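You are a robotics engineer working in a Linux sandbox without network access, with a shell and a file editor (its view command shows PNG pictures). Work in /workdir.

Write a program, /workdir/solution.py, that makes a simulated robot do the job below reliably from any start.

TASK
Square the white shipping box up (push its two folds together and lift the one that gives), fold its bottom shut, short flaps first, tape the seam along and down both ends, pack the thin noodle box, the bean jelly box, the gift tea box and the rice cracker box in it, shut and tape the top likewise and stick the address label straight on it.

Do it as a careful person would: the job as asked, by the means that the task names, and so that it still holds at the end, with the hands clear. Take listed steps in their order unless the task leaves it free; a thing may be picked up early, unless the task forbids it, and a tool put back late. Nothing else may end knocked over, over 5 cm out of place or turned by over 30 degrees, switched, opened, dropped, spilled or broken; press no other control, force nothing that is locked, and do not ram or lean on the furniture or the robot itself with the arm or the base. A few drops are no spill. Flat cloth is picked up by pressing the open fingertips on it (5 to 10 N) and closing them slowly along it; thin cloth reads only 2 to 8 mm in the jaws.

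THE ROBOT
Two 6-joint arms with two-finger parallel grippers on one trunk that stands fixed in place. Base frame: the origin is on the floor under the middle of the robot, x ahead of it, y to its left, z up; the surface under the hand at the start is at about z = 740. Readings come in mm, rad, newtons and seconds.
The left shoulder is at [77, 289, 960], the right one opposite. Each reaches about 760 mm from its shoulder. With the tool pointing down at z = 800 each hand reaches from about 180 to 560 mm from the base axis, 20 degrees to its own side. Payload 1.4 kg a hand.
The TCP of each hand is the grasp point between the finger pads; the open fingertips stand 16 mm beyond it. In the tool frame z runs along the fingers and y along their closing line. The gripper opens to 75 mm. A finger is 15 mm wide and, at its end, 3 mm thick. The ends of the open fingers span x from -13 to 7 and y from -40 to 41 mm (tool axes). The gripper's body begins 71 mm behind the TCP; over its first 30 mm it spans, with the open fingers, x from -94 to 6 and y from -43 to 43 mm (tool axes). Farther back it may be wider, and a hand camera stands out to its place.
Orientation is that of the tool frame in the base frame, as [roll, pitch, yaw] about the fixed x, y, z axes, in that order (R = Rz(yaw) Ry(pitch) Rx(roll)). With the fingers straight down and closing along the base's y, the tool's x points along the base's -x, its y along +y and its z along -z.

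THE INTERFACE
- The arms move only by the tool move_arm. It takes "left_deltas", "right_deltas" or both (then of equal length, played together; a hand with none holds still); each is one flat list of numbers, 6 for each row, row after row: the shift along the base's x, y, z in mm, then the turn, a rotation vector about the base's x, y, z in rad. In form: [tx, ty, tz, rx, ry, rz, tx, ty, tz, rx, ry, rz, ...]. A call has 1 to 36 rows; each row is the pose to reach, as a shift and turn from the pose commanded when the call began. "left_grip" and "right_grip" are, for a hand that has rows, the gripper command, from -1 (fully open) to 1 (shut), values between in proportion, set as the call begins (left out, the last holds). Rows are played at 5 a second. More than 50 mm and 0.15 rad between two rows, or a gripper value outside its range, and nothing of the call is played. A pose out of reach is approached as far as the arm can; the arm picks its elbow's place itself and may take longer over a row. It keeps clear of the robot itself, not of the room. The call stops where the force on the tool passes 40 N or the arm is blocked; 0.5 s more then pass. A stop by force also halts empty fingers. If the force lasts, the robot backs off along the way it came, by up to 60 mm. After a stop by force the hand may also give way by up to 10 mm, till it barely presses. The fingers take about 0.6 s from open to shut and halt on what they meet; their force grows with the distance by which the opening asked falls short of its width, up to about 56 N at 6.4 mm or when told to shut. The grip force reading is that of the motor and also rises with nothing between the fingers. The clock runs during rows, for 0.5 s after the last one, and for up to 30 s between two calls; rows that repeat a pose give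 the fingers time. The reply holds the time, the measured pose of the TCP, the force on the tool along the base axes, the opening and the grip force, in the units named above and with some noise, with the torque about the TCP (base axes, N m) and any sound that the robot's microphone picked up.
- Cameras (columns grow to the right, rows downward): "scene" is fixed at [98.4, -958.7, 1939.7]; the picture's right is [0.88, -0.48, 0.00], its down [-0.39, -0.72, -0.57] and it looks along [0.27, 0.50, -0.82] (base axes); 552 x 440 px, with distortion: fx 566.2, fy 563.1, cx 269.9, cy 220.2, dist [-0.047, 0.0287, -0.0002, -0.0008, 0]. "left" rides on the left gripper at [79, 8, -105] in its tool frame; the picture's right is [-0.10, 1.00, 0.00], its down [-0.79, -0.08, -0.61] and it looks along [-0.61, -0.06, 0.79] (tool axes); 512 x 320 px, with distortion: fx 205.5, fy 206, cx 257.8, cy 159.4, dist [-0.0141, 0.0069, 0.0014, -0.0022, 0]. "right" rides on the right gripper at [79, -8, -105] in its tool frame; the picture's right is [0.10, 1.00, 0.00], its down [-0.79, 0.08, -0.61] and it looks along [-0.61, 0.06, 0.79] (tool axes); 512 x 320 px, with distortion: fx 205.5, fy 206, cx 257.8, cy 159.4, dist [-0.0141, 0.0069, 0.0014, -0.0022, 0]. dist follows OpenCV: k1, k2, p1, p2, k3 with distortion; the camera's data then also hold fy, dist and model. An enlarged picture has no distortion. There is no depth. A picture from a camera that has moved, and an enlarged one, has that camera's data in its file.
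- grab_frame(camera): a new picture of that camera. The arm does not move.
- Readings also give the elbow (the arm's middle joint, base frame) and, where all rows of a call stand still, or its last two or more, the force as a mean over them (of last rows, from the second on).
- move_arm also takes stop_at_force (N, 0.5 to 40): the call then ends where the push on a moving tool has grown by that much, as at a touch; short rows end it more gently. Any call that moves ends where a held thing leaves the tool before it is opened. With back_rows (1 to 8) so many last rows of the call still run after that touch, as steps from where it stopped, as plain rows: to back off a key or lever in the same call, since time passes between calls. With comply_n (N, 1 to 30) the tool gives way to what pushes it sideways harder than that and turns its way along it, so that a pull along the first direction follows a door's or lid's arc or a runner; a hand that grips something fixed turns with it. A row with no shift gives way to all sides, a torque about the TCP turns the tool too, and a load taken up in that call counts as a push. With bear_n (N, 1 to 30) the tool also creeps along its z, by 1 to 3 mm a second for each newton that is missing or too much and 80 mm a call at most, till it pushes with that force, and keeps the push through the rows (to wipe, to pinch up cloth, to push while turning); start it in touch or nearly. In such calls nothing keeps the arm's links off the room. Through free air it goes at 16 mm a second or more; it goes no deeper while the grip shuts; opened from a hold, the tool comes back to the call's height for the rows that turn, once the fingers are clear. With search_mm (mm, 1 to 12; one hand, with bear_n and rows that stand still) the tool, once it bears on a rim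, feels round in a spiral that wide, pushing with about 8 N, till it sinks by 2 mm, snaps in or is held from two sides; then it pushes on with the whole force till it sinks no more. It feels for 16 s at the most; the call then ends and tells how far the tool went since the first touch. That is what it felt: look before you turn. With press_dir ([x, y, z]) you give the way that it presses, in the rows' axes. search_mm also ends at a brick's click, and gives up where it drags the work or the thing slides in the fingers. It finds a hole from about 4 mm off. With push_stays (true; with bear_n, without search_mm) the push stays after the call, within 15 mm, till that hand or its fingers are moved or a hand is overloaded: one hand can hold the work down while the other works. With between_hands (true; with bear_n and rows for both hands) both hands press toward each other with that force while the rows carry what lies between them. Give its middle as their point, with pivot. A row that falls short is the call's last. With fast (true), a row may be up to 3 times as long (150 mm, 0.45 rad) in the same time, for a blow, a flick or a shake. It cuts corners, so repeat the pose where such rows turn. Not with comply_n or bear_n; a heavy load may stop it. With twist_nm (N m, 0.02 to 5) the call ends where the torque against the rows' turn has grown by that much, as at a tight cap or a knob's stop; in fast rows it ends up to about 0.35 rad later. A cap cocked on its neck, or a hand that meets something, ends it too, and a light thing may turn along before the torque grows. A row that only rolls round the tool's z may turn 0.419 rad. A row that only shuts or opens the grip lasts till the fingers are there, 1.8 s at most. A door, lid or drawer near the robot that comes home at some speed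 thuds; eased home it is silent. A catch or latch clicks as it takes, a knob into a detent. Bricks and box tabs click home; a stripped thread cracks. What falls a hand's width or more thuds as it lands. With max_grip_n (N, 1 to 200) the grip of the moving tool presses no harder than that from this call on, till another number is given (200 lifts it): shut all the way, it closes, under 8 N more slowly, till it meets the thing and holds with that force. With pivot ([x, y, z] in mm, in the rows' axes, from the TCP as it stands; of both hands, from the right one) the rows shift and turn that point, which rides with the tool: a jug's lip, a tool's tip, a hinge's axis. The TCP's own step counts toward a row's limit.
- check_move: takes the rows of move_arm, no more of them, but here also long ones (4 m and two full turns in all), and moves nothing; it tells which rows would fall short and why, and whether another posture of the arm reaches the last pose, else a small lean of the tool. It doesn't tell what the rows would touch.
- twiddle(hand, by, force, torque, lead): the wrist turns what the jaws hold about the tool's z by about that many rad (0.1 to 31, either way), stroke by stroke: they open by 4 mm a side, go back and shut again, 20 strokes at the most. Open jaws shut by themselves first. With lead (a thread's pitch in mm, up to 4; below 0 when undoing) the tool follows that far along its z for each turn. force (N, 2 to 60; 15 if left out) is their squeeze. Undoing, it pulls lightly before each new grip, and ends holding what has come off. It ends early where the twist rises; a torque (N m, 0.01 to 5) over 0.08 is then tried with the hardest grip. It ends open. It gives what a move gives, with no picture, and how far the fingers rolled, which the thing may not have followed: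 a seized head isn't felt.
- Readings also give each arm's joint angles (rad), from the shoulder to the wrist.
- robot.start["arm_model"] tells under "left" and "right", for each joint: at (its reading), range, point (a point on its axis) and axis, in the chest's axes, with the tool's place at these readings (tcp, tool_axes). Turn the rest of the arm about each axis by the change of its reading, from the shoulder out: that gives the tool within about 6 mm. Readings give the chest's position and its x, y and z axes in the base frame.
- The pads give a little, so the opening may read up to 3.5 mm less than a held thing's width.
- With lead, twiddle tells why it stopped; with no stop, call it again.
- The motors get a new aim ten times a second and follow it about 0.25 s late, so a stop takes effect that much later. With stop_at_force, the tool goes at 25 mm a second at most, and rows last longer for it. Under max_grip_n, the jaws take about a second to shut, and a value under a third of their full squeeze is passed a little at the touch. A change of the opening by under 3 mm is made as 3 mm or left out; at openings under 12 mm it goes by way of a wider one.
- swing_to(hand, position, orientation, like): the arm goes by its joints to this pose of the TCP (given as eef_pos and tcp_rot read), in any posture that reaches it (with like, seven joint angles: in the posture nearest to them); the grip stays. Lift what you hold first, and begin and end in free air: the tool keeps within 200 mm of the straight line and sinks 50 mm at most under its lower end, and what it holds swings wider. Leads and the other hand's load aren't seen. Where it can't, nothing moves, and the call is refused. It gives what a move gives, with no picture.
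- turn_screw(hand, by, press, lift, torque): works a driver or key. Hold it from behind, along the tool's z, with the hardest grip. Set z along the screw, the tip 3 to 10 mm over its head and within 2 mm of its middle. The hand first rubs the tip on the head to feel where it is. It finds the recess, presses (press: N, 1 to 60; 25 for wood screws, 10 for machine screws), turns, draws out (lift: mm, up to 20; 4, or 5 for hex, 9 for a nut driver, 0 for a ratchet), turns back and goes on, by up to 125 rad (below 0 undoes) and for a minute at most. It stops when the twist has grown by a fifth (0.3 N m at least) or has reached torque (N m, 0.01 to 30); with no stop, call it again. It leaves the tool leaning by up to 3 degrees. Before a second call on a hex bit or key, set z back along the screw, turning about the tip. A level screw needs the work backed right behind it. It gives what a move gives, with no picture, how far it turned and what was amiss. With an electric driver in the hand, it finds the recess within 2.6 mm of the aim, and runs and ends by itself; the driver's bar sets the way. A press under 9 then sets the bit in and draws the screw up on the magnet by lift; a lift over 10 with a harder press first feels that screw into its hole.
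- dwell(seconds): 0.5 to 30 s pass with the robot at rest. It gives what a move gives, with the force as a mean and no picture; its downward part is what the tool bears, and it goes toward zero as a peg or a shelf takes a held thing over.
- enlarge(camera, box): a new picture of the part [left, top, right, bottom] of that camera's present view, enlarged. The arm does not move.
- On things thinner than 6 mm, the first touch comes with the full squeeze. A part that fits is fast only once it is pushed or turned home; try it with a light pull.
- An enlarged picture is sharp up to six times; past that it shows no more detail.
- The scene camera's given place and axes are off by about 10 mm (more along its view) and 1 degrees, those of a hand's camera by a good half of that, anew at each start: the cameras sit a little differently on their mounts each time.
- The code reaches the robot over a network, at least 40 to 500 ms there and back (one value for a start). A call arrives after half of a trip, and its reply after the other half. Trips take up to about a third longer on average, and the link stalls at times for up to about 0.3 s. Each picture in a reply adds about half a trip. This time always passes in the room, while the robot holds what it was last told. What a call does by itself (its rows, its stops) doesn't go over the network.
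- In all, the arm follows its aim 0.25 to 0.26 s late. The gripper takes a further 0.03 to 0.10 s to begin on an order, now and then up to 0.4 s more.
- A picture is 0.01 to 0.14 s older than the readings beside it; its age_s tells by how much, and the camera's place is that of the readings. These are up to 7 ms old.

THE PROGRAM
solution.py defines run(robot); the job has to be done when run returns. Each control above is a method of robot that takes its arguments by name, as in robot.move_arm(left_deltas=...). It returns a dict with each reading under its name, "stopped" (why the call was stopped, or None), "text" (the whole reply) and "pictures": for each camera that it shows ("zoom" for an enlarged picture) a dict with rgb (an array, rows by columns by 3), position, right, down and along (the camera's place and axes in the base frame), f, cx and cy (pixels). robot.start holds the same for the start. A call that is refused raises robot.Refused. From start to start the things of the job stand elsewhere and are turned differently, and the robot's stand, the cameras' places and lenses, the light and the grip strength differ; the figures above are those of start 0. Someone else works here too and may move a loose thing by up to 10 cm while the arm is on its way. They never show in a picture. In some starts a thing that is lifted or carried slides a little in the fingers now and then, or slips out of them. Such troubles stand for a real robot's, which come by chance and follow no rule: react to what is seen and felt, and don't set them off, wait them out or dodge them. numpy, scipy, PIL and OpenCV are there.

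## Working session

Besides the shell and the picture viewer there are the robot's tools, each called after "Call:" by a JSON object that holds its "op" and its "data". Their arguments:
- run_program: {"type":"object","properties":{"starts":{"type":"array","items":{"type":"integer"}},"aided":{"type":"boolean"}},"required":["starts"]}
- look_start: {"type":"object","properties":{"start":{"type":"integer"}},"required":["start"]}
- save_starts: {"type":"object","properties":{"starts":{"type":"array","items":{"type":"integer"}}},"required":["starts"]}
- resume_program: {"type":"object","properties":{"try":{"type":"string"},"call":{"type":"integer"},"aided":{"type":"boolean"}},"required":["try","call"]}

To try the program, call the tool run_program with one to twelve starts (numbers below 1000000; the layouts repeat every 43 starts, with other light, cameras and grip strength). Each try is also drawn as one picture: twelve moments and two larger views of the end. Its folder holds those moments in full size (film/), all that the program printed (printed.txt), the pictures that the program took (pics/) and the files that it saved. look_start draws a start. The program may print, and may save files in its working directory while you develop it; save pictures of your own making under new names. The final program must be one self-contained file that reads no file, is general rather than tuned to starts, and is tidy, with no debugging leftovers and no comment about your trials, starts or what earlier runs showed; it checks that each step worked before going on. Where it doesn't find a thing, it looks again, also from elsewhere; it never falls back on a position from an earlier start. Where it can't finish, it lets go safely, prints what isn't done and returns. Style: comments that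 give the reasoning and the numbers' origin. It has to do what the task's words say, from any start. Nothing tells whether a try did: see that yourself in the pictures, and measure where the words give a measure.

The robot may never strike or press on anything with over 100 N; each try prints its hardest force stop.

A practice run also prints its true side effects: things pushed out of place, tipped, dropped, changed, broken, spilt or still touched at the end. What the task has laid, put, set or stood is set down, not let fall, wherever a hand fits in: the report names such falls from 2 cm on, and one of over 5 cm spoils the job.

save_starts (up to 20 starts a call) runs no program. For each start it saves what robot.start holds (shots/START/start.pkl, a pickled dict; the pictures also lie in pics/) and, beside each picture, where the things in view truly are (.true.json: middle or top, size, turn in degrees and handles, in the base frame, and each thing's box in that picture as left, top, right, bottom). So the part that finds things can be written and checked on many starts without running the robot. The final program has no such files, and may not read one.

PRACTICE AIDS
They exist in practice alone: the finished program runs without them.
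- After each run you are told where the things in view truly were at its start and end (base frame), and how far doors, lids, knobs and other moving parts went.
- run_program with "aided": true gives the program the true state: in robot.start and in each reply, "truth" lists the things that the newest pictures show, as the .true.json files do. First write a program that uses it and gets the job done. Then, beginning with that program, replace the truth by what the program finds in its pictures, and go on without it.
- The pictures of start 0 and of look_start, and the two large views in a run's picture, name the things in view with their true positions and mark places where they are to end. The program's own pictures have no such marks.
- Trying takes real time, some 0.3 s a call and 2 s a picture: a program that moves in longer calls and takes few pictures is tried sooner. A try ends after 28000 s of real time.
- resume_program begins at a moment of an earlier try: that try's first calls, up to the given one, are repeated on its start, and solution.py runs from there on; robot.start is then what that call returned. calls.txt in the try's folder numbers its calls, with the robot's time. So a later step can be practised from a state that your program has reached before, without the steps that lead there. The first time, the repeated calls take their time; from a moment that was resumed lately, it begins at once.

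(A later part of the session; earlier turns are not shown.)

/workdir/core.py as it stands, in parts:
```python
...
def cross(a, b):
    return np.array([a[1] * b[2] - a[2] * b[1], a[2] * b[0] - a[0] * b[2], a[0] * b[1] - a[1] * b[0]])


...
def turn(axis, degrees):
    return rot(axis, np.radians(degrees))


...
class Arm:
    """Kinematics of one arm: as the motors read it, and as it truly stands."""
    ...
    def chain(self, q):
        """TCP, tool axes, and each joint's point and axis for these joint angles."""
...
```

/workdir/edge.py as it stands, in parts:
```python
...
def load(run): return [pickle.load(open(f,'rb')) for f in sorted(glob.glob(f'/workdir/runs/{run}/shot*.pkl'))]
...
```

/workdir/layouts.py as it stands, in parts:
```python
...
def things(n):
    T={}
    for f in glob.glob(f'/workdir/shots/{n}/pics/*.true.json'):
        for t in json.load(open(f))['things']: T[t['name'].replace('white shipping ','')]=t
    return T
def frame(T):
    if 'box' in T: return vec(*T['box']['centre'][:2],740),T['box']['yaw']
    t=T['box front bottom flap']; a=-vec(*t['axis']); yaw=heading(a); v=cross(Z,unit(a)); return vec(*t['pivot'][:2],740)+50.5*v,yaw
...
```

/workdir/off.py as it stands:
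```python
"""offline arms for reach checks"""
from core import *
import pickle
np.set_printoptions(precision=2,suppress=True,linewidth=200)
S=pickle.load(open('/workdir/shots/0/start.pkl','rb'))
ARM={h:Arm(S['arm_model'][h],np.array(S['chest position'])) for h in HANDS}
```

```bash
cd /workdir && cat edge.py calib.py mkcal.py layouts.py dry.py r.sh mont.py t5.py top.py; cat runs/007_start0/solution.py
```

```text
from dev import *
import glob
from scipy.ndimage import map_coordinates, gaussian_filter
def camR(c): return Rot.from_matrix(np.c_[c['right'],c['down'],c['along']]).as_matrix()
def project(c,R,t,P):
    X=(P-t)@R; z=np.maximum(X[:,2],1); x=X[:,0]/z; y=X[:,1]/z
    if 'dist' in c:
        k1,k2,p1,p2,_=c['dist']; r2=np.minimum(x*x+y*y,4); k=1+k1*r2+k2*r2*r2
        x,y=x*k+2*p1*x*y+p2*(r2+2*x*x),y*k+p1*(r2+2*y*y)+2*p2*x*y
    return np.c_[c['cx']+c['f']*x,c['cy']+c.get('fy',c['f'])*y]
def flat_edges():
    """(p0,p1,inward) in carton frame: origin under the front wall's middle, u along, v to top flaps"""
    S=[]; zl=lambda u:np.interp(u,[-120,50,290],[7.5,13.5,13.5])
    for sg in (-1,1):
        S+=[((-112,sg*133,zl(-112)),(42,sg*133,zl(42)),(0,-sg,0)),((58,sg*137,13.5),(282,sg*137,13.5),(0,-sg,0)),
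            ((-117,sg*58,7.5),(-117,sg*128,7.5),(1,0,0)),((287,sg*58,13.5),(287,sg*132,13.5),(-1,0,0)),
            ((47,sg*58,13.5),(47,sg*128,13.5),(-1,0,0)),((53,sg*58,13.5),(53,sg*132,13.5),(1,0,0))]
    return S
def sample(S,step=10):
    P=[];T=[];N=[];I=[]
    for k,(a,b,n) in enumerate(S):
        a,b=np.array(a,float),np.array(b,float); m=max(2,int(np.linalg.norm(b-a)/step))
        for s in (np.arange(m)+.5)/m: P.append(a+(b-a)*s); T.append(unit(b-a)); N.append(n); I.append(k)
    return np.array(P),np.array(T),np.array(N,float),np.array(I)
def gripmask(c):
    m=np.zeros(c['rgb'].shape[:2],np.uint8)
    if c['cam']!='scene': cv2.fillPoly(m,[np.array([(253,122),(175,225),(165,258),(100,285),(100,320),(410,320),(410,285),(345,258),(335,225)])],1)
    return m
def search(c,g,mask,R,t,P,T,N,rng):
    uv=project(c,R,t,P); d=project(c,R,t,P+T)-uv; d/=np.linalg.norm(d,axis=1)[:,None]+1e-9
    n=np.c_[-d[:,1],d[:,0]]; n*=np.sign(((project(c,R,t,P+N)-uv)*n).sum(1))[:,None]
    s=np.arange(-rng-1,rng+1.01,.5); Q=uv[:,None]+s[None,:,None]*n[:,None]
    prof=sum(map_coordinates(g,[(Q+k*d[:,None])[...,1],(Q+k*d[:,None])[...,0]],order=1,mode='nearest') for k in (-1.5,0,1.5))/3
    bad=map_coordinates(mask,[Q[...,1],Q[...,0]],order=0,mode='constant',cval=1)>0
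    gr=prof[:,2:]-prof[:,:-2]; gr[bad[:,2:]|bad[:,:-2]]=0; ss=s[1:-1]
    j=np.argmax((gr*np.exp(-.5*(ss/rng)**2))[:,1:-1],1)+1; i=np.arange(len(P))
    a,b_,c_=gr[i,j-1],gr[i,j],gr[i,j+1]
    off=ss[j]+.5*np.clip(.5*(a-c_)/np.minimum(a-2*b_+c_,-1e-6),-1,1)
    ok=(b_>4)&((P-t)@R[:,2]>30)&~bad[:,len(s)//2-3:len(s)//2+4].any(1)
    return uv+off[:,None]*n,n,ok,b_
from scipy.optimize import least_squares
def fitpose(c,P,T,N,R0=None,t0=None,rngs=(25,18,12,8,5,3,2,2)):
    g=gaussian_filter(c['rgb'].astype(float).min(2),.6); mask=gripmask(c)
    R0=camR(c) if R0 is None else R0; t0=c['position'] if t0 is None else t0; x=np.zeros(6)
    pose=lambda x:(rv(x[3:]/300)@R0,t0+x[:3])
    for rng in rngs:
        m,n,ok,w=search(c,g,mask,*pose(x),P,T,N,rng)
        f=lambda x:np.r_[((project(c,*pose(x),P[ok])-m[ok])*n[ok]).sum(1),x/np.array([10,10,10,20,20,20])*rng/8]
        r=least_squares(f,x,loss='cauchy',f_scale=max(.4,rng/5)); x=r.x
    res=np.full(len(P),np.nan); res[ok]=f(x)[:-6]
    return pose(x),res,(m,n,ok),r.jac
def load(run): return [pickle.load(open(f,'rb')) for f in sorted(glob.glob(f'/workdir/runs/{run}/shot*.pkl'))]
def cartonframe(c):
    T=c['truth']; t=T['box inside']; Rb=Rz(t['yaw'])
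    return Rb,A(*t['top'][:2],740)+44.5*Rb[:,1]
if __name__=='__main__':
    from rect import rect
    S=load('007_start1'); P,T,N,I=sample(flat_edges()); Rb,O=cartonframe(S[0]); c=S[1]
    (R,t),res,_,_=fitpose(c,O+P@Rb.T,T@Rb.T,N@Rb.T)
    print(t-c['position'],np.degrees(logR(R@camR(c).T)),[round(np.nanmedian(res[I==k]),2) for k in range(I.max()+1)])
    c2=dict(c,position=t,right=R[:,0],down=R[:,1],along=R[:,2])
    cv2.imwrite('v/a.png',rect(c2,O+A(0,0,13.5),Rb[:,0],Rb[:,1],(-140,310),(-155,155),2.6))
    for run in ('007_start0','007_start1','007_start7'):
        S=load(run); Rb,O=cartonframe(S[0]); out=[]; RES=[]
        for c in S:
            (R,t),res,obs,J=fitpose(c,O+P@Rb.T,T@Rb.T,N@Rb.T)
            out.append((R,t,res,obs)); RES.append(res)
            if run=='007_start0': print(c['cam'][0],t-c['position'],np.degrees(logR(R@camR(c).T)),(np.abs(res)<1).sum(),np.isfinite(res).sum(),round(np.nanmedian(np.abs(res)),2))
        RES=np.array(RES); print([round(np.nanmedian(RES[:,I==k]),2) for k in range(I.max()+1)])
        pickle.dump(out,open(f'runs/{run}/fit.pkl','wb'))
from edge import *
from reach import K
np.set_printoptions(precision=2)
def grav(k,q):
    p,R,P,Ax=k.fk(q,True)
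    com=[(P[1]+P[2])/2,(P[2]+P[3])/2,(P[3]+P[4])/2,(P[4]+P[5])/2,p+R@A(-40,0,-100)]; m=[1.24,.85,.46,.35,.7]
    return np.array([sum(Ax[i]@np.cross(com[j]-P[i],A(0,0,-9.81*m[j])) for j in range(max(0,i-1),5))/1000 for i in range(6)]),P,Ax
P0,T0,N0,I0=sample(flat_edges())
def data(run,h):
    S=load(run); F=pickle.load(open(f'runs/{run}/fit.pkl','rb')); Rb,O=cartonframe(S[0]); D=[]; qp=None
    for c,(R,t,res,(m,n,ok)) in zip(S,F):
        if c['cam']!=h: continue
        q=np.array(c['state'][h+'_joint angles'])[[0,1,3,4,5,6]]
        dirn=np.sign(q-qp) if qp is not None else 0*q; qp=q
        if np.nanmedian(np.abs(res))>.3 or np.linalg.norm(t-c['position'])>25: continue
        good=ok&(np.abs(np.nan_to_num(res,nan=9))<1)
        tau,P,Ax=grav(K[h],q)
        D.append(dict(c=c,q=q,tau=tau,P=P,Ax=Ax,dir=dirn,W=(O+P0@Rb.T)[good],m=m[good],n=n[good],R=R,t=t,fkerr=K[h].fk(q)[0]-c['state'][h+'_eef_pos'],R0=camR(c)))
    return D
def model(d,x,use):
    dq=np.radians(x[:6]+use[0]*x[12:18]*d['tau']+use[1]*x[18:24]*np.tanh(d['tau']/.05)+use[2]*x[24:30]*d['dir'])
    R=d['R0']; t=d['c']['position']+R@x[6:9]; R=R@rv(np.radians(x[9:12]))
    for i in range(5,-1,-1):
        Ri=rotax(d['Ax'][i],dq[i]); t=d['P'][i]+Ri@(t-d['P'][i]); R=Ri@R
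    return R,t
if __name__=='__main__':
  for run in ('007_start0','007_start1','007_start7'):
    for h in H:
        D=data(run,h); print(run,h,len(D),'fkerr',np.abs([d['fkerr'] for d in D]).max(0))
        for use in ((0,0,0),(1,0,0),(1,1,0),(1,1,1)):
            f=lambda x:np.concatenate([((project(d['c'],*model(d,x,use),d['W'])-d['m'])*d['n']).sum(1) for d in D]+[x/np.r_[[2]*6,[4]*3,[.6]*3,[2]*18]])
            r=least_squares(f,np.zeros(30)); x=r.x
            E=np.array([np.r_[model(d,x,use)[1]-d['t'],np.degrees(logR(model(d,x,use)[0]@d['R'].T))] for d in D])
            print(use,'rms px %.2f'%np.sqrt(np.mean(r.fun**2)),E.std(0))
            if use==(1,1,1): print('  off',x[:6],'mount',x[6:12],'\n  c',x[12:18],'bl',x[18:24],'dir',x[24:])
import pickle, numpy as np, core
from core import Arm, expm, vec
from edge import *
from calib import data
for n in (0,1,7):
    s0=pickle.load(open(f'shots/{n}/start.pkl','rb')); out={}
    for h in H:
        arm=Arm(s0['arm_model'][h],np.array(s0['chest position'])); D=data(f'007_start{n}',h)
        for d in D:
            st=d['c']['state']; p=np.array(st[h+'_eef_pos']); R=Rot.from_euler('xyz',st[h+'_tcp_rot']).as_matrix()
            d['q']=arm.solve((p,R),d['q'])[0]; d['sag']=arm.sag(d['q']); d['mp']=R.T@(d['c']['position']-p); d['mR']=R.T@d['R0']
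        sig=np.r_[np.radians([1,1,1,3,3,3,.7,1.2]),2,2,2,5,5,7,np.radians([.5,.5,.5])]
        def cam(d,e):
            p,R=arm.true_pose(d['q'],e,d['sag']); return R@d['mR']@expm(e[14:17]),p+R@(d['mp']+d['mR']@e[11:14])
        f=lambda x:np.concatenate([((project(d['c'],*cam(d,x*sig),d['W'])-d['m'])*d['n']).sum(1)/3 for d in D]+[x])
        r=least_squares(f,np.zeros(17)); e=r.x*sig; out[h]=e
        print(n,h,np.degrees(e[:8]),e[8:14],np.degrees(e[14:]),'rms',3*np.sqrt(np.mean(r.fun[:-17]**2)).round(2))
    pickle.dump(out,open(f'cal{n}.pkl','wb'))
import json,glob,numpy as np
from core import *
def things(n):
    T={}
    for f in glob.glob(f'/workdir/shots/{n}/pics/*.true.json'):
        for t in json.load(open(f))['things']: T[t['name'].replace('white shipping ','')]=t
    return T
def frame(T):
    if 'box' in T: return vec(*T['box']['centre'][:2],740),T['box']['yaw']
    t=T['box front bottom flap']; a=-vec(*t['axis']); yaw=heading(a); v=cross(Z,unit(a)); return vec(*t['pivot'][:2],740)+50.5*v,yaw
def corners(c,size,yaw):
    R=turn(Z,yaw); return np.array([vec(*c[:2],740)+R@vec(a*size[0]/2,b*size[1]/2,0) for a,b in [(s,t) for s in (-1,1) for t in np.linspace(-1,1,9)]+[(t,s) for s in (-1,1) for t in np.linspace(-1,1,9)]])
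if __name__=='__main__':
  for n in range(20):
    T=things(n)
    try: O,yaw=frame(T)
    except KeyError: print(n,'none',list(T)[:3]); continue
    R=turn(Z,yaw); s=f'{n:2d} O={O[:2].round()} yaw={yaw:.0f} A_r={np.linalg.norm((O-120*R[:,0])[:2]-[60,300]):.0f} '
    if 'address label' in T:
        l=T['address label']; T['feeder']=dict(centre=vec(*l['centre'])+turn(Z,l['yaw'])@vec(0,26,0),size=(120,118,75),yaw=l['yaw'])
    for k in ('feeder','thin noodle box','bean jelly box','gift tea box','rice cracker box'):
        if k not in T: s+=f' {k[:6]}=?'; continue
        P=(corners(T[k]['centre'],T[k]['size'],T[k]['yaw'])-O)@R; m=abs(P[:,1])<145
        if m.any() and -120-P[m,0].max()<150: i=np.argmax(np.where(m,P[:,0],-1e9)); s+=f" {k[:6]}: gap {-120-P[i,0]:.0f} v={P[i,1]:.0f};"
    print(s)
"""runs solution.py with perfectly following arms (reach check only); boxes come from solution.DRY (a list) if given"""
import sys,os,numpy as np,traceback
os.chdir('/tmp'); sys.path.insert(0,'/workdir')
import core,dv,pickle
seen=set()
def play(s,tracks,grip=None,**o):
    for h,t in tracks.items():
        s.aim[h],s.push[h]=t[-1]; q=np.zeros(7); q[core.Arm.JOINTS]=t[-1][0]; s.now[h+'_joint angles']=q
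        r=s.arm[h].range; Q=np.array([x[0] for x in t]); room=np.minimum(Q-r[:,0],r[:,1]-Q).min(0)
        m=('tight',h,'joint',int(room.argmin()+1),round(float(room.min()),2),str([(f.name,f.lineno) for f in traceback.extract_stack() if 'job' in f.filename or 'solution' in f.filename]))
        if room.min()<0.08 and m not in seen: seen.add(m); print(*m)
def call(s,name,**a): return s.now
dv.Dev.play=play; dv.Dev.call=call; dv.Dev.shot=lambda *a,**k:None; dv.Dev.save=lambda *a:None; dv._log[0]=open('/dev/null','w')
class R: start=pickle.load(open(f'/workdir/shots/{sys.argv[1] if len(sys.argv)>1 else 0}/start.pkl','rb'))
import solution
if hasattr(solution,'DRY'): solution.DRY()
try: solution.run(R()); print('dry ok')
except Exception as e: print(''.join(traceback.format_exc().split('\n',1)[1:])[-900:])
#!/bin/bash
# last run's log and montage
cd /workdir; d=$(ls -d runs/* | tail -1); cat $d/log.txt | cut -c1-${W:-220}; rm -f v/a.png; python3 mont.py - "${1:--}" ${2:-4} ${3:-400} 2>/dev/null
import sys,glob,pickle,cv2,numpy as np
run=sorted(glob.glob('/workdir/runs/*'))[-1] if len(sys.argv)<2 or sys.argv[1]=='-' else glob.glob('/workdir/runs/'+sys.argv[1]+'*')[0]
f=sorted(glob.glob(run+'/shot*.pkl'))
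idx=list(range(len(f))) if len(sys.argv)<3 or sys.argv[2]=='-' else list(eval('['+sys.argv[2]+']'))
cols=int(sys.argv[3]) if len(sys.argv)>3 else 3
W=int(sys.argv[4]) if len(sys.argv)>4 else 500; Hh=int(W*0.78)
ims=[]
for i in idx:
    if i>=len(f): continue
    p=pickle.load(open(f[i],'rb')); im=np.ascontiguousarray(p['rgb'][...,::-1])
    k=min(W/im.shape[1],Hh/im.shape[0]); im=cv2.resize(im,None,fx=k,fy=k,interpolation=cv2.INTER_AREA if k<1 else cv2.INTER_CUBIC)
    c=np.zeros((Hh,W,3),np.uint8); c[:im.shape[0],:im.shape[1]]=im[:Hh,:W]
    cv2.putText(c,f"{i} {p['cam'][0]} {p['tag']}",(3,14),0,0.5,(0,255,255),1); ims.append(c)
while len(ims)%cols: ims.append(ims[0]*0)
cv2.imwrite('/workdir/v/a.png',np.vstack([np.hstack(ims[i:i+cols]) for i in range(0,len(ims),cols)])); print(run,len(f))
from off import *
from layouts import things,frame
from shut import *
class R: start=S
b=Job4(R)
for n in range(20):
    T=things(n); O,yaw=frame(T); u=turn(Z,yaw)[:,0]; v=cross(Z,u)
    l=T['address label']; a=turn(Z,l['yaw']+90)[:,0]
    B={k.split()[1][:5]:Block(T[k]['centre'],turn(Z,T[k]['yaw'])[:,0],s) for k,s in GOODS.items() if k in T}; B['feed']=Block(vec(*l['centre'])+26*a,a,(118,120,75))
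    s=f'{n:2d} O={O[:2].round()} {yaw:4.0f} R'
    for lean,sw in ((20,0),(20,15),(22,30)):
        s+=f" {min(b.room('right',[by_tip(O+(302)*u+z*Z,poking(-u,lean,sw))]) for z in (8,30)):5.2f}"
    s+=' L'
    for lean,sw in ((30,0),(32,25),(38,25),(45,25)):
        pose=by_tip(O-131*u,poking(u,lean,sw)); P,r,room=b.arm_balls('left',pose,0); d={k:(x.distance(P)-r).min() for k,x in B.items()}; k=min(d,key=d.get)
        s+=f" | {room:5.2f} {k:5s}{d[k]:4.0f}"
    W=np.array([O-(123+t)*u+t*Z+w*v for t in range(0,120,5) for w in range(-135,136,15)])
    need={k:next(sh for sh in range(0,200,5) if x.distance(W+sh*u).min()>8) for k,x in B.items()}
    print(s,' shift',{k:x for k,x in need.items() if x})
import pickle,cv2,numpy as np,sys
def topview(pic,z=740,x=(100,900),y=(-900,500),s=3.3):
    xs=np.arange(x[1],x[0],-s); ys=np.arange(y[1],y[0],-s)
    Yy,Xx=np.meshgrid(ys,xs); P=np.dstack([Xx,Yy,Xx*0+z])-np.array(pic['position'])
    d=P@np.array(pic['along']); a=P@np.array(pic['right'])/d; b=P@np.array(pic['down'])/d
    k=pic.get('dist')
    if k is not None: r=a*a+b*b; f=1+k[0]*r+k[1]*r*r; a,b=a*f,b*f
    return cv2.remap(np.ascontiguousarray(pic['rgb'][...,::-1]),(pic['cx']+pic['f']*a).astype('f'),(pic['cy']+pic.get('fy',pic['f'])*b).astype('f'),cv2.INTER_LINEAR)
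if __name__=='__main__':
    ims=[]
    for n in range(20):
        S=pickle.load(open(f'shots/{n}/start.pkl','rb')); im=topview(S['pictures']['scene'],s=3.5)
        for (x,y) in ((380,-200),(380,0),(380,-400)): cv2.drawMarker(im,(int((500-y)/3.5),int((900-x)/3.5)),(0,0,255),0,8)
        cv2.putText(im,str(n),(3,16),0,0.6,(0,255,255),2); ims.append(im)
    cv2.imwrite('v/a.png',np.vstack([np.hstack(ims[i:i+4]) for i in range(0,20,4)]))
import sys; sys.path.insert(0,'/workdir')
from dev import *
def run(robot):
    b=Bot(robot); t=b.truth['box inside']; Rb=Rz(t['yaw']); u,v=Rb[:,0],Rb[:,1]; Z=A(0,0,1)
    O=A(*t['top'][:2],750)-120*u+44.5*v
    out=np.array([O+a*u+c*v for a in np.linspace(0,412,9) for c in (-136,136)]+[O+a*u+c*v for a in (0,412) for c in np.linspace(-100,100,5)])
    park={'left':([250,420,1020],radial('left',[250,420,0],10)),'right':([150,-550,1020],radial('right',[150,-550,0],10))}
    b.jgo(**park,grip={'left':1,'right':1})
    b.shot('scene'); b.look(O+206*u,420)
    rng=np.random.default_rng(1)
    for h in H:
        K=b.K[h]; n=0; tries=0
        while n<22 and tries<200000:
            tries+=1
            q=rng.uniform(K.rng[:,0]+.1,K.rng[:,1]-.1); q[0]=rng.uniform(-.5,1.3); q[1]=rng.uniform(-.5,1.4); q[4]=rng.uniform(.6,2.5)
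            p,R,P,_=K.fk(q,True); c=camof(h,p,R)
            if not(830<p[2]<1080 and 230<p[0]<560 and -560<p[1]<200 and c['position'][2]>880 and R[2,2]<-0.3 and P[3:,0].min()>150): continue
            if p[2]<880 and p[1]>O[1]-30: continue
            d=(out-c['position'])@c['along']; uv=proj(c,out)
            vis=(d>30)&(uv[:,0]>5)&(uv[:,0]<507)&(uv[:,1]>5)&(uv[:,1]<315)&~((abs(uv[:,0]-258)<120)&(uv[:,1]>215))&~((abs(uv[:,0]-258)<45)&(uv[:,1]>140))
            if vis.mean()<0.7: continue
            q0=b.q(h)
            if min(K.fk(q0+(q-q0)*a)[0][2] for a in np.linspace(.1,.9,9))<830: continue
            if np.abs(q-q0).max()>1.8: continue
            try: qgo(b,h,q,fast=True,v=100,w=0.3); b.rows({h:[b.cmd[h]]*2})
            except robot.Refused as e: b.p(e); continue
            b.shot(h); n+=1
        b.p(h,n,tries)
        b.jgo(**{h:park[h]})
```

```bash
cd /workdir && python3 t5.py; python3 top.py; python3 - <<'E'
from layouts import *
for n in range(20):
    T=things(n); O,yaw=frame(T); u=turn(Z,yaw)[:,0]; v=cross(Z,u)
    s=f'{n:2d} O={O[:2].round()} {yaw:4.0f} '
    for k in ('address label','thin noodle box','bean jelly box','gift tea box','rice cracker box'):
        if k in T: s+=f" {k.split()[1][:3]}({T[k]['centre'][0]:.0f},{T[k]['centre'][1]:.0f},{T[k]['yaw']:.0f})"
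    print(s, [k for k in T if 'box' not in k and 'label' not in k])
E
```

```text
 0 O=[ 407. -203.]  -99 R  0.51  0.63  0.76 L |  0.83 jelly  -5 |  1.09 jelly  -7 |  1.08 jelly -10 |  1.04 jelly -14  shift {'jelly': 15, 'feed': 25}
 1 O=[440. -65.]  -90 R  0.56  0.70  0.87 L |  1.02 tea    -6 |  1.14 tea    -7 |  1.06 tea   -12 |  0.96 tea   -18  shift {'tea': 20, 'feed': 55}
 2 O=[ 353. -236.]  -79 R  0.12  0.24  0.35 L |  0.99 jelly  29 |  0.54 jelly  13 |  0.53 jelly   6 |  0.53 jelly  -1  shift {}
 3 O=[ 363. -130.]  -87 R  0.55  0.66  0.79 L |  1.11 jelly   6 |  0.87 jelly   3 |  0.78 jelly  -2 |  0.70 jelly  -8  shift {'feed': 50}
 4 O=[ 461. -236.]  -78 R -0.39 -0.34 -0.26 L |  0.99 tea     4 |  0.67 crack   2 |  0.66 crack  -4 |  0.65 crack -11  shift {'tea': 25, 'crack': 5}
 5 O=[ 431. -212.]  -92 R  0.24  0.39  0.54 L |  0.93 jelly   3 |  0.96 jelly   3 |  0.94 jelly  -2 |  0.92 jelly  -8  shift {}
 6 O=[ 429. -125.]  -85 R  0.33  0.48  0.64 L |  1.09 jelly   7 |  0.97 jelly  13 |  0.96 jelly   9 |  0.93 jelly   8  shift {'feed': 50}
 7 O=[ 457. -307.]  -68 R -0.71 -0.68 -0.64 L |  0.80 jelly  17 |  0.36 jelly  12 |  0.37 jelly   6 |  0.37 jelly  -1  shift {}
 8 O=[ 447. -252.] -108 R  0.49  0.62  0.76 L | -0.32 jelly  19 |  0.37 jelly  12 |  0.72 jelly   6 |  0.79 jelly  -1  shift {}
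 9 O=[ 408. -275.]  -59 R -0.59 -0.56 -0.53 L |  0.59 jelly  19 |  0.12 jelly  12 |  0.13 jelly   6 |  0.15 jelly  -1  shift {}
10 O=[ 349. -160.]  -60 R -0.10 -0.16  0.07 L |  0.66 jelly   4 |  0.17 jelly   8 |  0.17 jelly   6 |  0.19 tea     3  shift {'jelly': 35}
11 O=[ 307. -112.]  -90 R  0.74  0.84  0.93 L |  0.94 jelly -13 |  0.67 jelly -16 |  0.59 jelly -18 |  0.51 jelly -20  shift {'jelly': 30}
12 O=[ 405. -116.]  -90 R  0.55  0.68  0.82 L |  1.07 feed  -30 |  1.07 feed  -11 |  1.00 feed  -10 |  0.91 feed  -12  shift {'jelly': 25, 'feed': 65}
13 O=[ 394. -205.] -109 R  0.70  0.81  0.93 L |  0.43 feed   -5 |  1.01 feed  -23 |  1.03 feed  -24 |  0.94 feed  -24  shift {'jelly': 5}
14 O=[ 472. -244.]  -72 R -0.56 -0.51 -0.46 L |  1.00 jelly  16 |  0.55 jelly   3 |  0.55 jelly  -2 |  0.55 jelly  -7  shift {}
15 O=[ 366. -122.]  -72 R  0.24  0.37  0.51 L |  0.87 jelly  17 |  0.59 jelly  44 |  0.57 jelly  45 |  0.48 jelly  47  shift {}
16 O=[476. -47.]  -89 R  0.44  0.61  0.79 L |  0.90 jelly   4 |  1.12 jelly  -5 |  1.04 jelly  -7 |  0.94 jelly  -9  shift {'feed': 55}
17 O=[ 440. -165.]  -90 R  0.32  0.47  0.62 L |  1.00 jelly   4 |  1.01 jelly  -3 |  1.00 jelly  -5 |  0.97 jelly  -8  shift {'jelly': 5, 'feed': 55}
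18 O=[419. -82.] -101 R  0.81  0.93  0.94 L |  0.81 feed  -21 |  1.08 feed   -4 |  0.99 jelly  -5 |  0.88 jelly  -8  shift {'feed': 55}
19 O=[ 493. -170.]  -84 R -0.23 -0.15 -0.05 L |  0.92 jelly   4 |  0.93 jelly   1 |  0.92 jelly  -2 |  0.89 jelly  -7  shift {'feed': 75}
 0 O=[ 407. -203.]  -99  lab(597,-10,-67) noo(559,148,-15) jel(393,-26,-8) tea(407,55,-1) cra(396,154,-90) []
 1 O=[440. -65.]  -90  lab(575,150,-90) noo(561,299,87) jel(492,275,95) tea(454,138,-148) cra(305,336,-66) []
 2 O=[ 353. -236.]  -79  lab(554,1,-76) noo(529,124,3) jel(408,23,-171) tea(516,228,176) cra(364,233,-177) []
 3 O=[ 363. -130.]  -87  lab(529,90,-110) noo(514,259,-147) jel(308,61,8) tea(341,178,3) cra(289,296,-120) []
 4 O=[ 461. -236.]  -78  lab(675,-54,-74) noo(654,105,172) jel(566,243,-169) tea(514,-11,-47) cra(389,-20,130) []
 5 O=[ 431. -212.]  -92  lab(641,10,-116) noo(676,191,-104) jel(446,11,-48) tea(560,198,-123) cra(419,204,93) []
 6 O=[ 429. -125.]  -85  lab(593,104,-96) noo(547,296,-35) jel(497,115,-96) tea(378,176,-133) cra(403,304,-33) []
 7 O=[ 457. -307.]  -68  lab(617,-22,-90) noo(522,159,-94) jel(450,-38,62) tea(414,150,-7) cra(359,34,-89) []
 8 O=[ 447. -252.] -108  lab(562,60,-107) noo(452,276,167) jel(426,-40,-8) tea(378,38,-7) cra(370,136,-20) []
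 9 O=[ 408. -275.]  -59  lab(575,29,-121) noo(551,170,-151) jel(376,-35,-1) tea(414,69,-98) cra(425,187,93) []
10 O=[ 349. -160.]  -60  lab(513,51,-97) noo(376,233,94) jel(349,37,-176) tea(253,143,-60) cra(259,290,-1) []
11 O=[ 307. -112.]  -90  lab(513,44,-78) noo(395,262,-92) jel(299,49,-3) tea(325,127,-168) cra(238,310,134) []
12 O=[ 405. -116.]  -90  lab(497,94,-77) noo(509,268,-21) jel(321,53,8) tea(362,197,124) cra(297,309,-16) []
13 O=[ 394. -205.] -109  lab(527,42,-77) noo(533,170,-4) jel(396,6,-1) tea(306,94,-30) cra(291,202,-14) []
14 O=[ 472. -244.]  -72  lab(678,-18,-63) noo(431,194,-46) jel(429,-35,17) tea(476,62,159) cra(596,232,-65) []
15 O=[ 366. -122.]  -72  lab(632,54,-66) noo(613,292,-110) jel(473,97,0) tea(441,201,-29) cra(332,335,-109) []
16 O=[476. -47.]  -89  lab(651,160,-109) noo(470,366,-1) jel(503,143,-2) tea(548,232,93) cra(623,327,-177) []
17 O=[ 440. -165.]  -90  lab(575,50,-90) noo(478,221,88) jel(385,20,2) tea(370,98,-2) cra(363,246,-54) []
18 O=[419. -82.] -101  lab(561,116,-90) noo(472,221,-5) jel(417,124,-26) tea(291,204,-107) cra(422,320,-172) []
19 O=[ 493. -170.]  -84  lab(607,39,-87) noo(644,245,74) jel(520,67,77) tea(355,114,8) cra(431,331,100) []
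```

View /workdir/v/a.png

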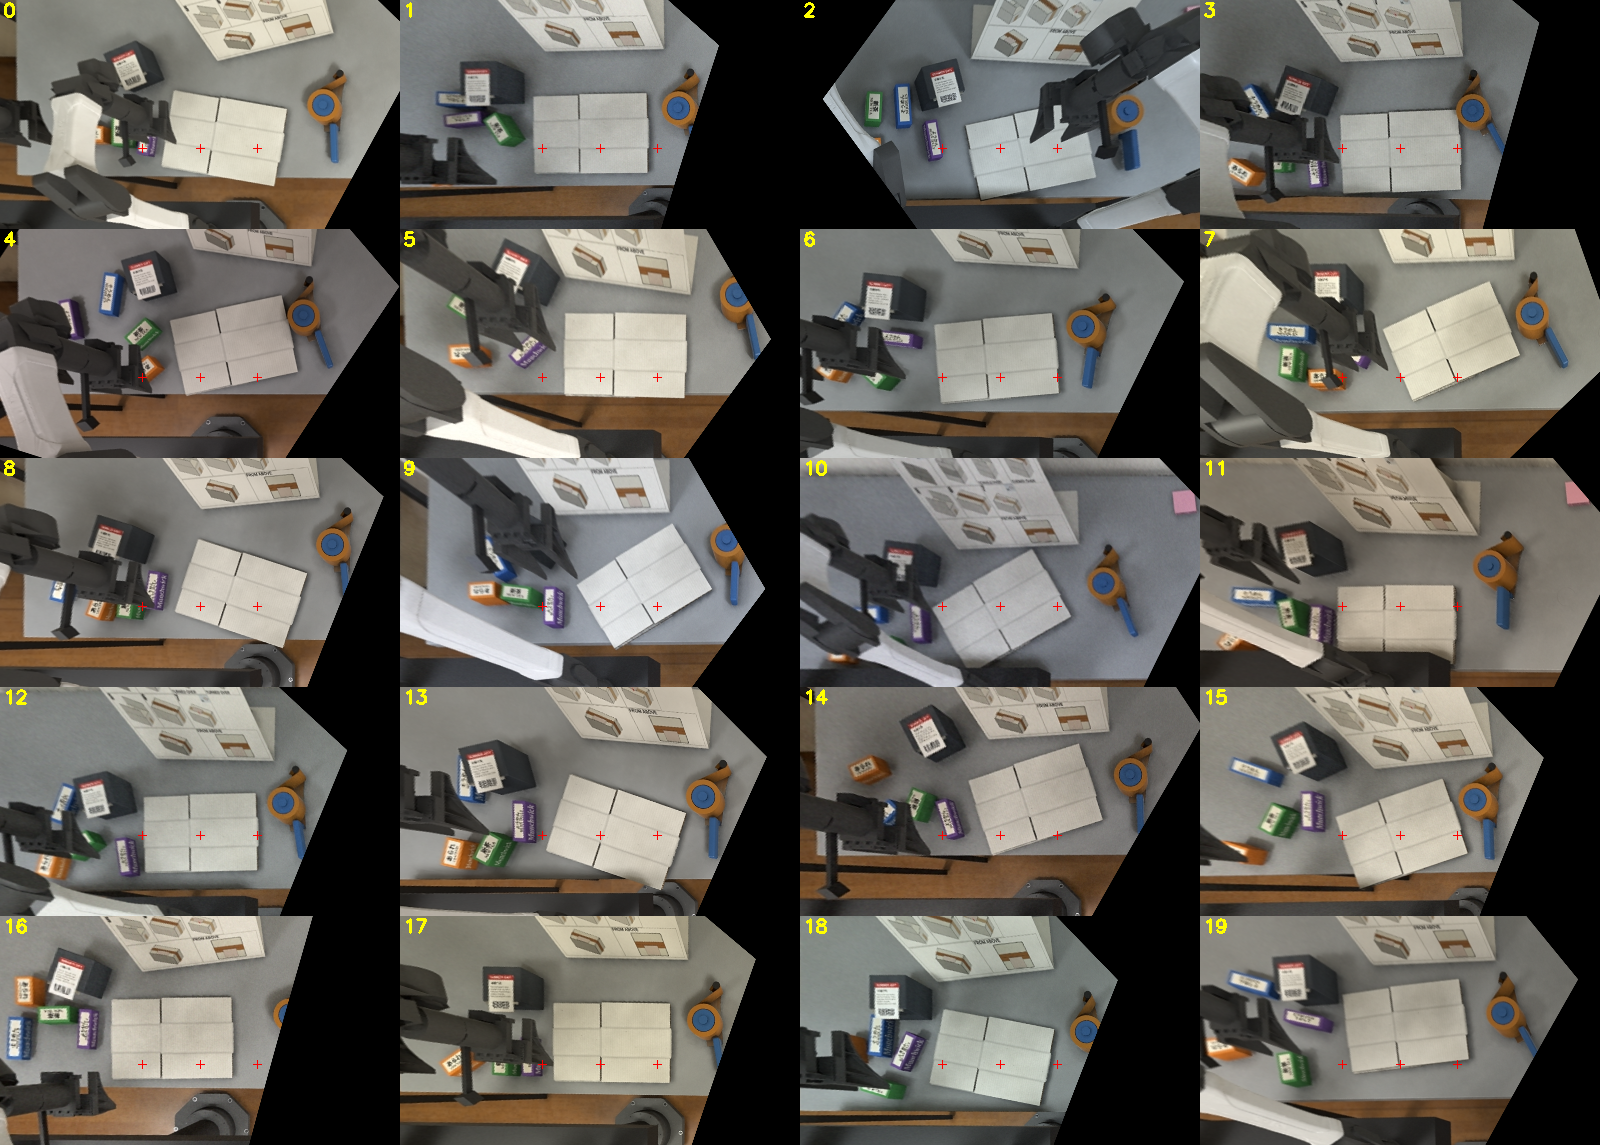

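```bash
cd /workdir && grep -h -E "pressed|dragged|slid" runs/03[1-3]*/log.txt | cut -c1-200 | head -30; ls runs | tail -8; du -sh runs; nproc; cat gunreach.py
```

```text
slid [21.2 28.2  0. ] -5.0
## checkpoint slid call 3
pressed t=5.6 r tip=[ 389.8 -286.9  752.8] e=[-3.3 -0.1  1.8] er=[-0.3  0.5  0.1] F=[-0.3  0.   6.7] g=74.9
dragged t=7.9 r tip=[ 361.5 -334.   752.3] e=[1.6 5.6 1.3] er=[ 1.3 -0.1 -0.5] F=[3.4 1.6 4.1] g=74.9
slid [-20.9 -27.3   0. ] [-46.8 -52.2   0. ] -7.0
slid [25.4 23.9  0. ] -7.0
pressed t=14.7 r tip=[ 370.6 -316.8  752.6] e=[-3.9 -1.3  1.6] er=[-0.1  0.8 -0.1] F=[-2.6 -0.7  7.2] g=74.9
dragged t=16.4 r tip=[ 359.6 -335.5  752. ] e=[-0.3  4.1  1. ] er=[ 1.2  0.  -0.3] F=[3.4 1.2 5. ] g=74.9
slid [-7.5 -9.1  0. ] [-25.4 -23.9   0. ] -6.000000000000014
slid [17.6 14.3  0. ] -6.000000000000014
pressed t=23.2 r tip=[ 364.9 -325.1  752.5] e=[-3.5 -0.   1.5] er=[ 0.1  0.6 -0. ] F=[-1.1  0.3  6.6] g=74.9
dragged t=24.7 r tip=[ 357.8 -337.4  752.5] e=[-2.   2.3  1.5] er=[0.8 0.2 0.2] F=[-2.1  2.7  4.1] g=74.9
slid [-3.  -4.2  0. ] [-17.6 -14.3   0. ] -6.000000000000014
slid [14.6 10.   0. ] -6.000000000000014
## checkpoint slid call 18
056_start0
057_start0
058_start0
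059_start0
060_start0
061_start0
062_start0
063_start0
1.1G	runs
2
from off import *
import sys
def gunpose(c,s,lean,a,gx0=-55,nat=True):
    gx=-cosd(lean)*Z-sind(lean)*s; gz=cross(-Z,s); gy=cross(gz,gx)
    R=tool(sind(a)*gx-cosd(a)*gz,y=gy if nat else -gy)
    return c+(gx0-141.5)*gx+32.5*gy,R
def best(h,pose):
    arm=ARM[h]; wrist=pose[0]+pose[1]@vec(-44,0,-166); sw=np.radians(heading(wrist-arm.base)); out=None
    for q0 in ([sw,0.3,1.3,0.9,0.8,1.2],[sw,0.3,1.3,0.9,2.3,-1.2],[sw,0.3,1.3,0.9,0.8,-1.2],[sw,0.3,1.3,0.9,2.3,1.2]):
        q,room=arm.readings_for(pose,np.array(q0))
        if out is None or room>out[1]: out=q,room
    return out
if __name__=='__main__':
  for a in (0,30):
   for top in (845,931):
    for C in (vec(400,-150,0),vec(450,-280,0),vec(420,-60,0)):
      for hd in (-30,0,20,45,70,180,200,220):
        s=vec(cosd(hd),sind(hd),0); r=[]
        for al,dz,lean in ((132,-50,20),(132,0,20),(0,12,-10),(-132,0,-50),(-132,-50,-60)):
            q,room=best('right',gunpose(C+al*s+(top+dz)*Z,s,lean,a)); r.append(room)
        print(a,top,C[:2],hd,np.array(r), 'OK' if min(r)>0 else '')
```

```bash
cd /workdir && python3 - <<'E'
import pickle,cv2,numpy as np
ims=[]
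for n in (15,10,11,2,3,12):
    S=pickle.load(open(f'shots/{n}/start.pkl','rb')); ims.append(S['pictures']['scene']['rgb'][...,::-1])
cv2.imwrite('v/a.png',np.vstack([np.hstack(ims[:3]),np.hstack(ims[3:])]))
ims=[]
for n in (15,10,11,2,3,12,7,16,4):
    S=pickle.load(open(f'shots/{n}/start.pkl','rb')); ims.append(S['pictures']['right']['rgb'][::-1,::-1,::-1])
    print(n,S['left_eef_pos'],S['right_eef_pos'],S['pictures']['scene']['position'])
cv2.imwrite('v/b.png',np.vstack([np.hstack(ims[i:i+3]) for i in (0,3,6)]))
E
```

```text
15 [356.3, 171.4, 957.8] [266.2, -63.7, 1002.0] [ 180.5 -848.2 1381.2]
10 [293.6, 160.6, 1012.4] [304.7, -136.3, 959.1] [ -195.3 -1232.9  2024.9]
11 [351.3, 181.0, 957.8] [310.4, -124.8, 958.1] [ -249.3 -1415.8  1723.1]
2 [284.2, 433.5, 956.2] [294.4, -158.6, 1020.6] [  -4.1  412.1 1680.8]
3 [312.3, 539.4, 959.0] [315.7, -110.2, 957.9] [ 261.1 -648.3 1592.7]
12 [284.7, 175.3, 1004.5] [259.9, -78.7, 983.3] [   22.5 -1003.6  1679.2]
7 [297.2, 401.1, 983.1] [296.0, -257.2, 958.4] [ -25.  -710.6 1567.5]
16 [346.7, 236.1, 998.8] [269.2, -47.3, 957.5] [ 370.8 -600.7 1620.7]
4 [321.7, 88.0, 958.6] [293.0, -161.2, 1024.6] [ 247.  -665.  1664.1]
```

View /workdir/v/a.png

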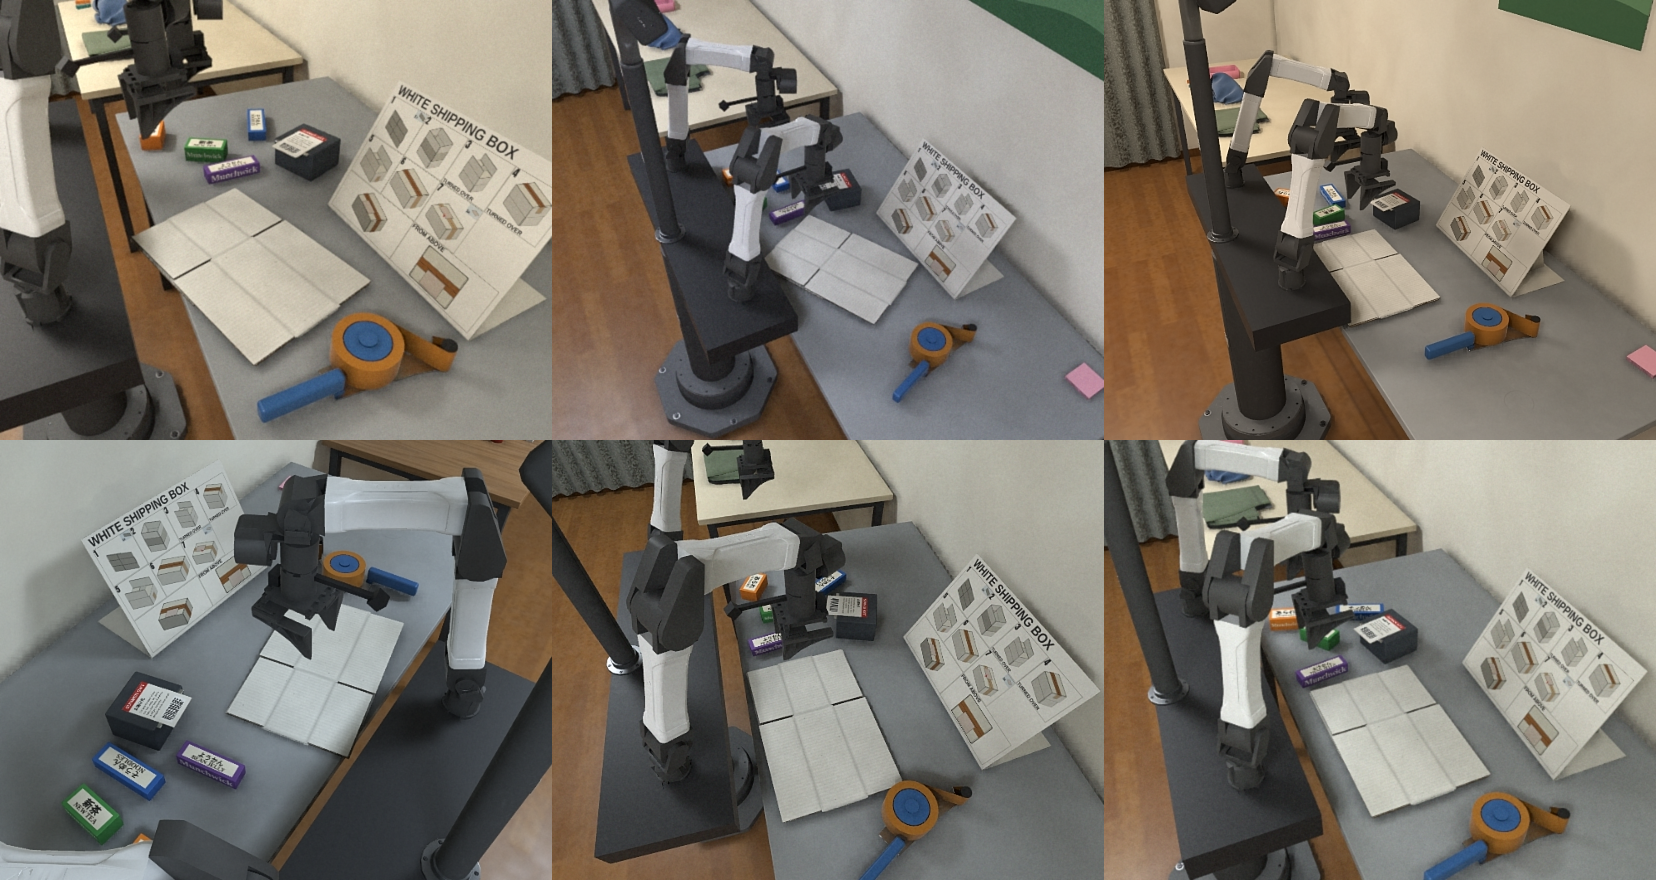

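View /workdir/v/b.png

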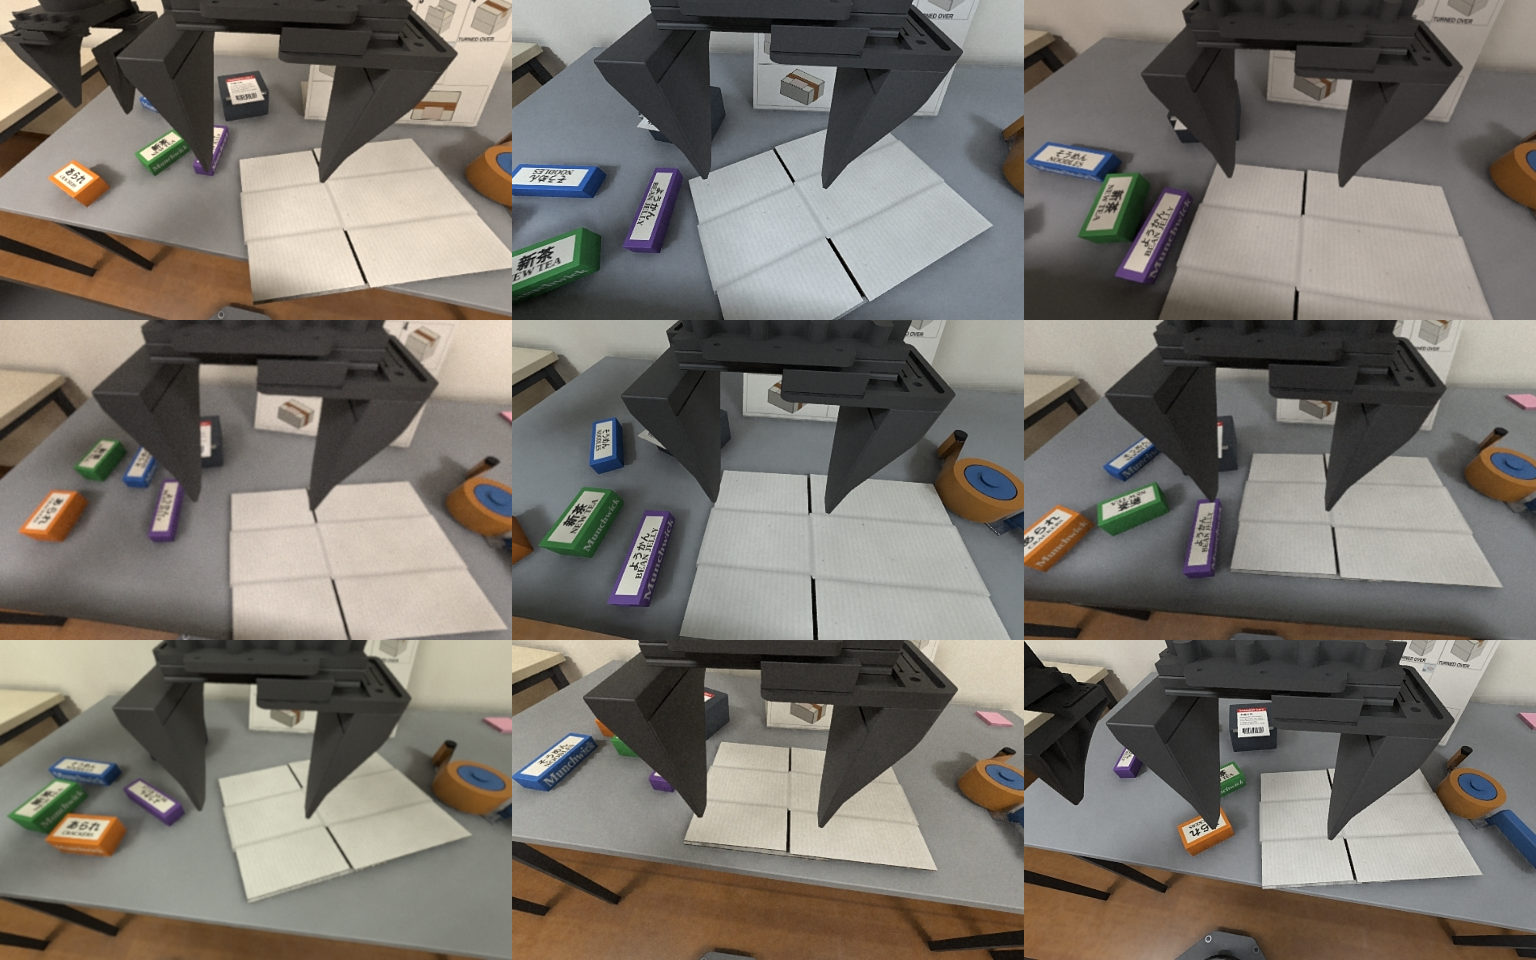

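```bash
cd /workdir
python3 - <<'E'
import pickle,numpy as np,glob
from core import *
S=pickle.load(open('shots/0/start.pkl','rb'))
print({k:v for k,v in S['pictures']['right'].items() if k!='rgb'})
print([k for k in S])
c=pickle.load(open('runs/007_start0/shot030.pkl','rb')); print([k for k in c], c['cam'])
for k,t in c['truth'].items():
    if 'box ' not in k: print(k,t)
arm=Arm(S['arm_model']['right'],np.array(S['chest position']))
print(arm.point,arm.axis,np.degrees(arm.range))
for f in sorted(glob.glob('runs/007_start0/shot0[34]*.pkl'))[:6]:
    c=pickle.load(open(f,'rb')); q=np.array(c['state']['right_joint angles'])[Arm.JOINTS]; p,R=arm.chain(q)[:2]
    print((p-c['state']['right_eef_pos']).round(2),(R.T@(c['position']-p)).round(2),(R.T@c['along']).round(4))
E
```

```text
{'position': array([ 253.8, -221.3, 1062. ]), 'right': array([-0.098 ,  0.9952,  0.0073]), 'down': array([0.7874, 0.073 , 0.6122]), 'along': array([ 0.6086,  0.0657, -0.7907]), 'f': 205.5, 'cx': 257.8, 'cy': 159.4, 'fy': 206.0, 'dist': array([-0.0141,  0.0069,  0.0014, -0.0022,  0.    ]), 'model': 'radial', 'age_s': 0.023}
['stopped', 'text', 'clock', 'left_eef_pos', 'left_tcp_rot', 'left_ft_force', 'left_ft_torque', 'left_finger_gap', 'left_finger_force', 'left_joint angles', 'left_elbow', 'right_eef_pos', 'right_tcp_rot', 'right_ft_force', 'right_ft_torque', 'right_finger_gap', 'right_finger_force', 'right_joint angles', 'right_elbow', 'chest position', 'chest axes', 'pictures', 'arm_model']
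['position', 'right', 'down', 'along', 'f', 'cx', 'cy', 'fy', 'dist', 'model', 'age_s', 'rgb', 'cam', 'tag', 'state', 'truth'] right
box {'name': 'white shipping box', 'centre': [407.0, -203.0, 742.0], 'size': [240.0, 101.0, 4.0], 'yaw': -99.0, 'tilt': 0, 'foot_top_z': [740.0, 743.0]}
thin noodle box {'name': 'thin noodle box', 'centre': [559.0, 148.0, 754.0], 'size': [140.0, 48.0, 28.0], 'yaw': -15.0, 'tilt': 0, 'foot_top_z': [740.0, 768.0]}
bean jelly box {'name': 'bean jelly box', 'centre': [393.0, -26.0, 755.0], 'size': [130.0, 40.0, 30.0], 'yaw': -8.0, 'tilt': 0, 'foot_top_z': [740.0, 770.0]}
gift tea box {'name': 'gift tea box', 'centre': [407.0, 55.0, 760.0], 'size': [100.0, 52.0, 40.0], 'yaw': -1.0, 'tilt': 0, 'foot_top_z': [740.0, 780.0]}
rice cracker box {'name': 'rice cracker box', 'centre': [396.0, 154.0, 760.0], 'size': [90.0, 54.0, 40.0], 'yaw': -90.0, 'tilt': 0, 'foot_top_z': [740.0, 780.0]}
address label {'name': 'address label', 'centre': [597.0, -10.0, 815.0], 'size': [76.0, 114.0, 0.0], 'yaw': -67.0, 'tilt': 0, 'foot_top_z': [814.0, 816.0]}
blue tape gun {'name': 'blue tape gun', 'centre': [460.0, -657.0, 769.0], 'size': [307.0, 125.0, 58.0], 'yaw': 2.0, 'tilt': 0, 'foot_top_z': [740.0, 798.0], 'handles': [[367.0, -678.0, 769.0]]}
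label feeder {'name': 'label feeder', 'centre': [621.0, 1.0, 777.0], 'size': [120.0, 118.0, 75.0], 'yaw': -67.0, 'tilt': 0, 'foot_top_z': [740.0, 815.0]}
[[  60.1 -300.2  918.9]
 [  79.4 -294.9  959.8]
 [ 133.9 -280.1 1217.7]
 [ 376.6 -214.2 1197.9]
 [ 414.8 -203.9 1124. ]
 [ 376.7 -214.  1088.6]] [[ 0.00000000e+00  0.00000000e+00  1.00000000e+00]
 [-2.61991877e-01  9.65070078e-01  0.00000000e+00]
 [-2.61991877e-01  9.65070078e-01  0.00000000e+00]
 [-2.61991877e-01  9.65070078e-01  0.00000000e+00]
 [-9.65069133e-01 -2.61991620e-01 -1.39995522e-03]
 [-4.99986616e-04  7.29980459e-03 -9.99973231e-01]] [[-148.0001551   173.00002258]
 [ -88.0000148   118.00008495]
 [   2.00019566  175.00021824]
 [ -88.0000148    88.0000148 ]
 [   2.00019566  178.00022526]
 [-118.00008495  118.00008495]]
[ 0.19 -0.57  0.09] [  78.75   -8.31 -104.12] [-0.6105  0.0586  0.7899]
[ 0.37 -0.1  -0.23] [  79.07   -7.64 -104.7 ] [-0.6085  0.0596  0.7913]
[ 0.27 -0.5  -0.52] [  79.53   -7.84 -104.63] [-0.6094  0.0573  0.7908]
[-0.16 -0.45 -0.27] [  78.46   -7.69 -104.39] [-0.6097  0.0608  0.7903]
[ 0.14 -0.64 -0.44] [  78.68   -8.17 -104.71] [-0.6099  0.0589  0.7903]
[-0.05 -0.03 -0.09] [  79.5    -8.16 -104.31] [-0.6092  0.0602  0.7907]
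```

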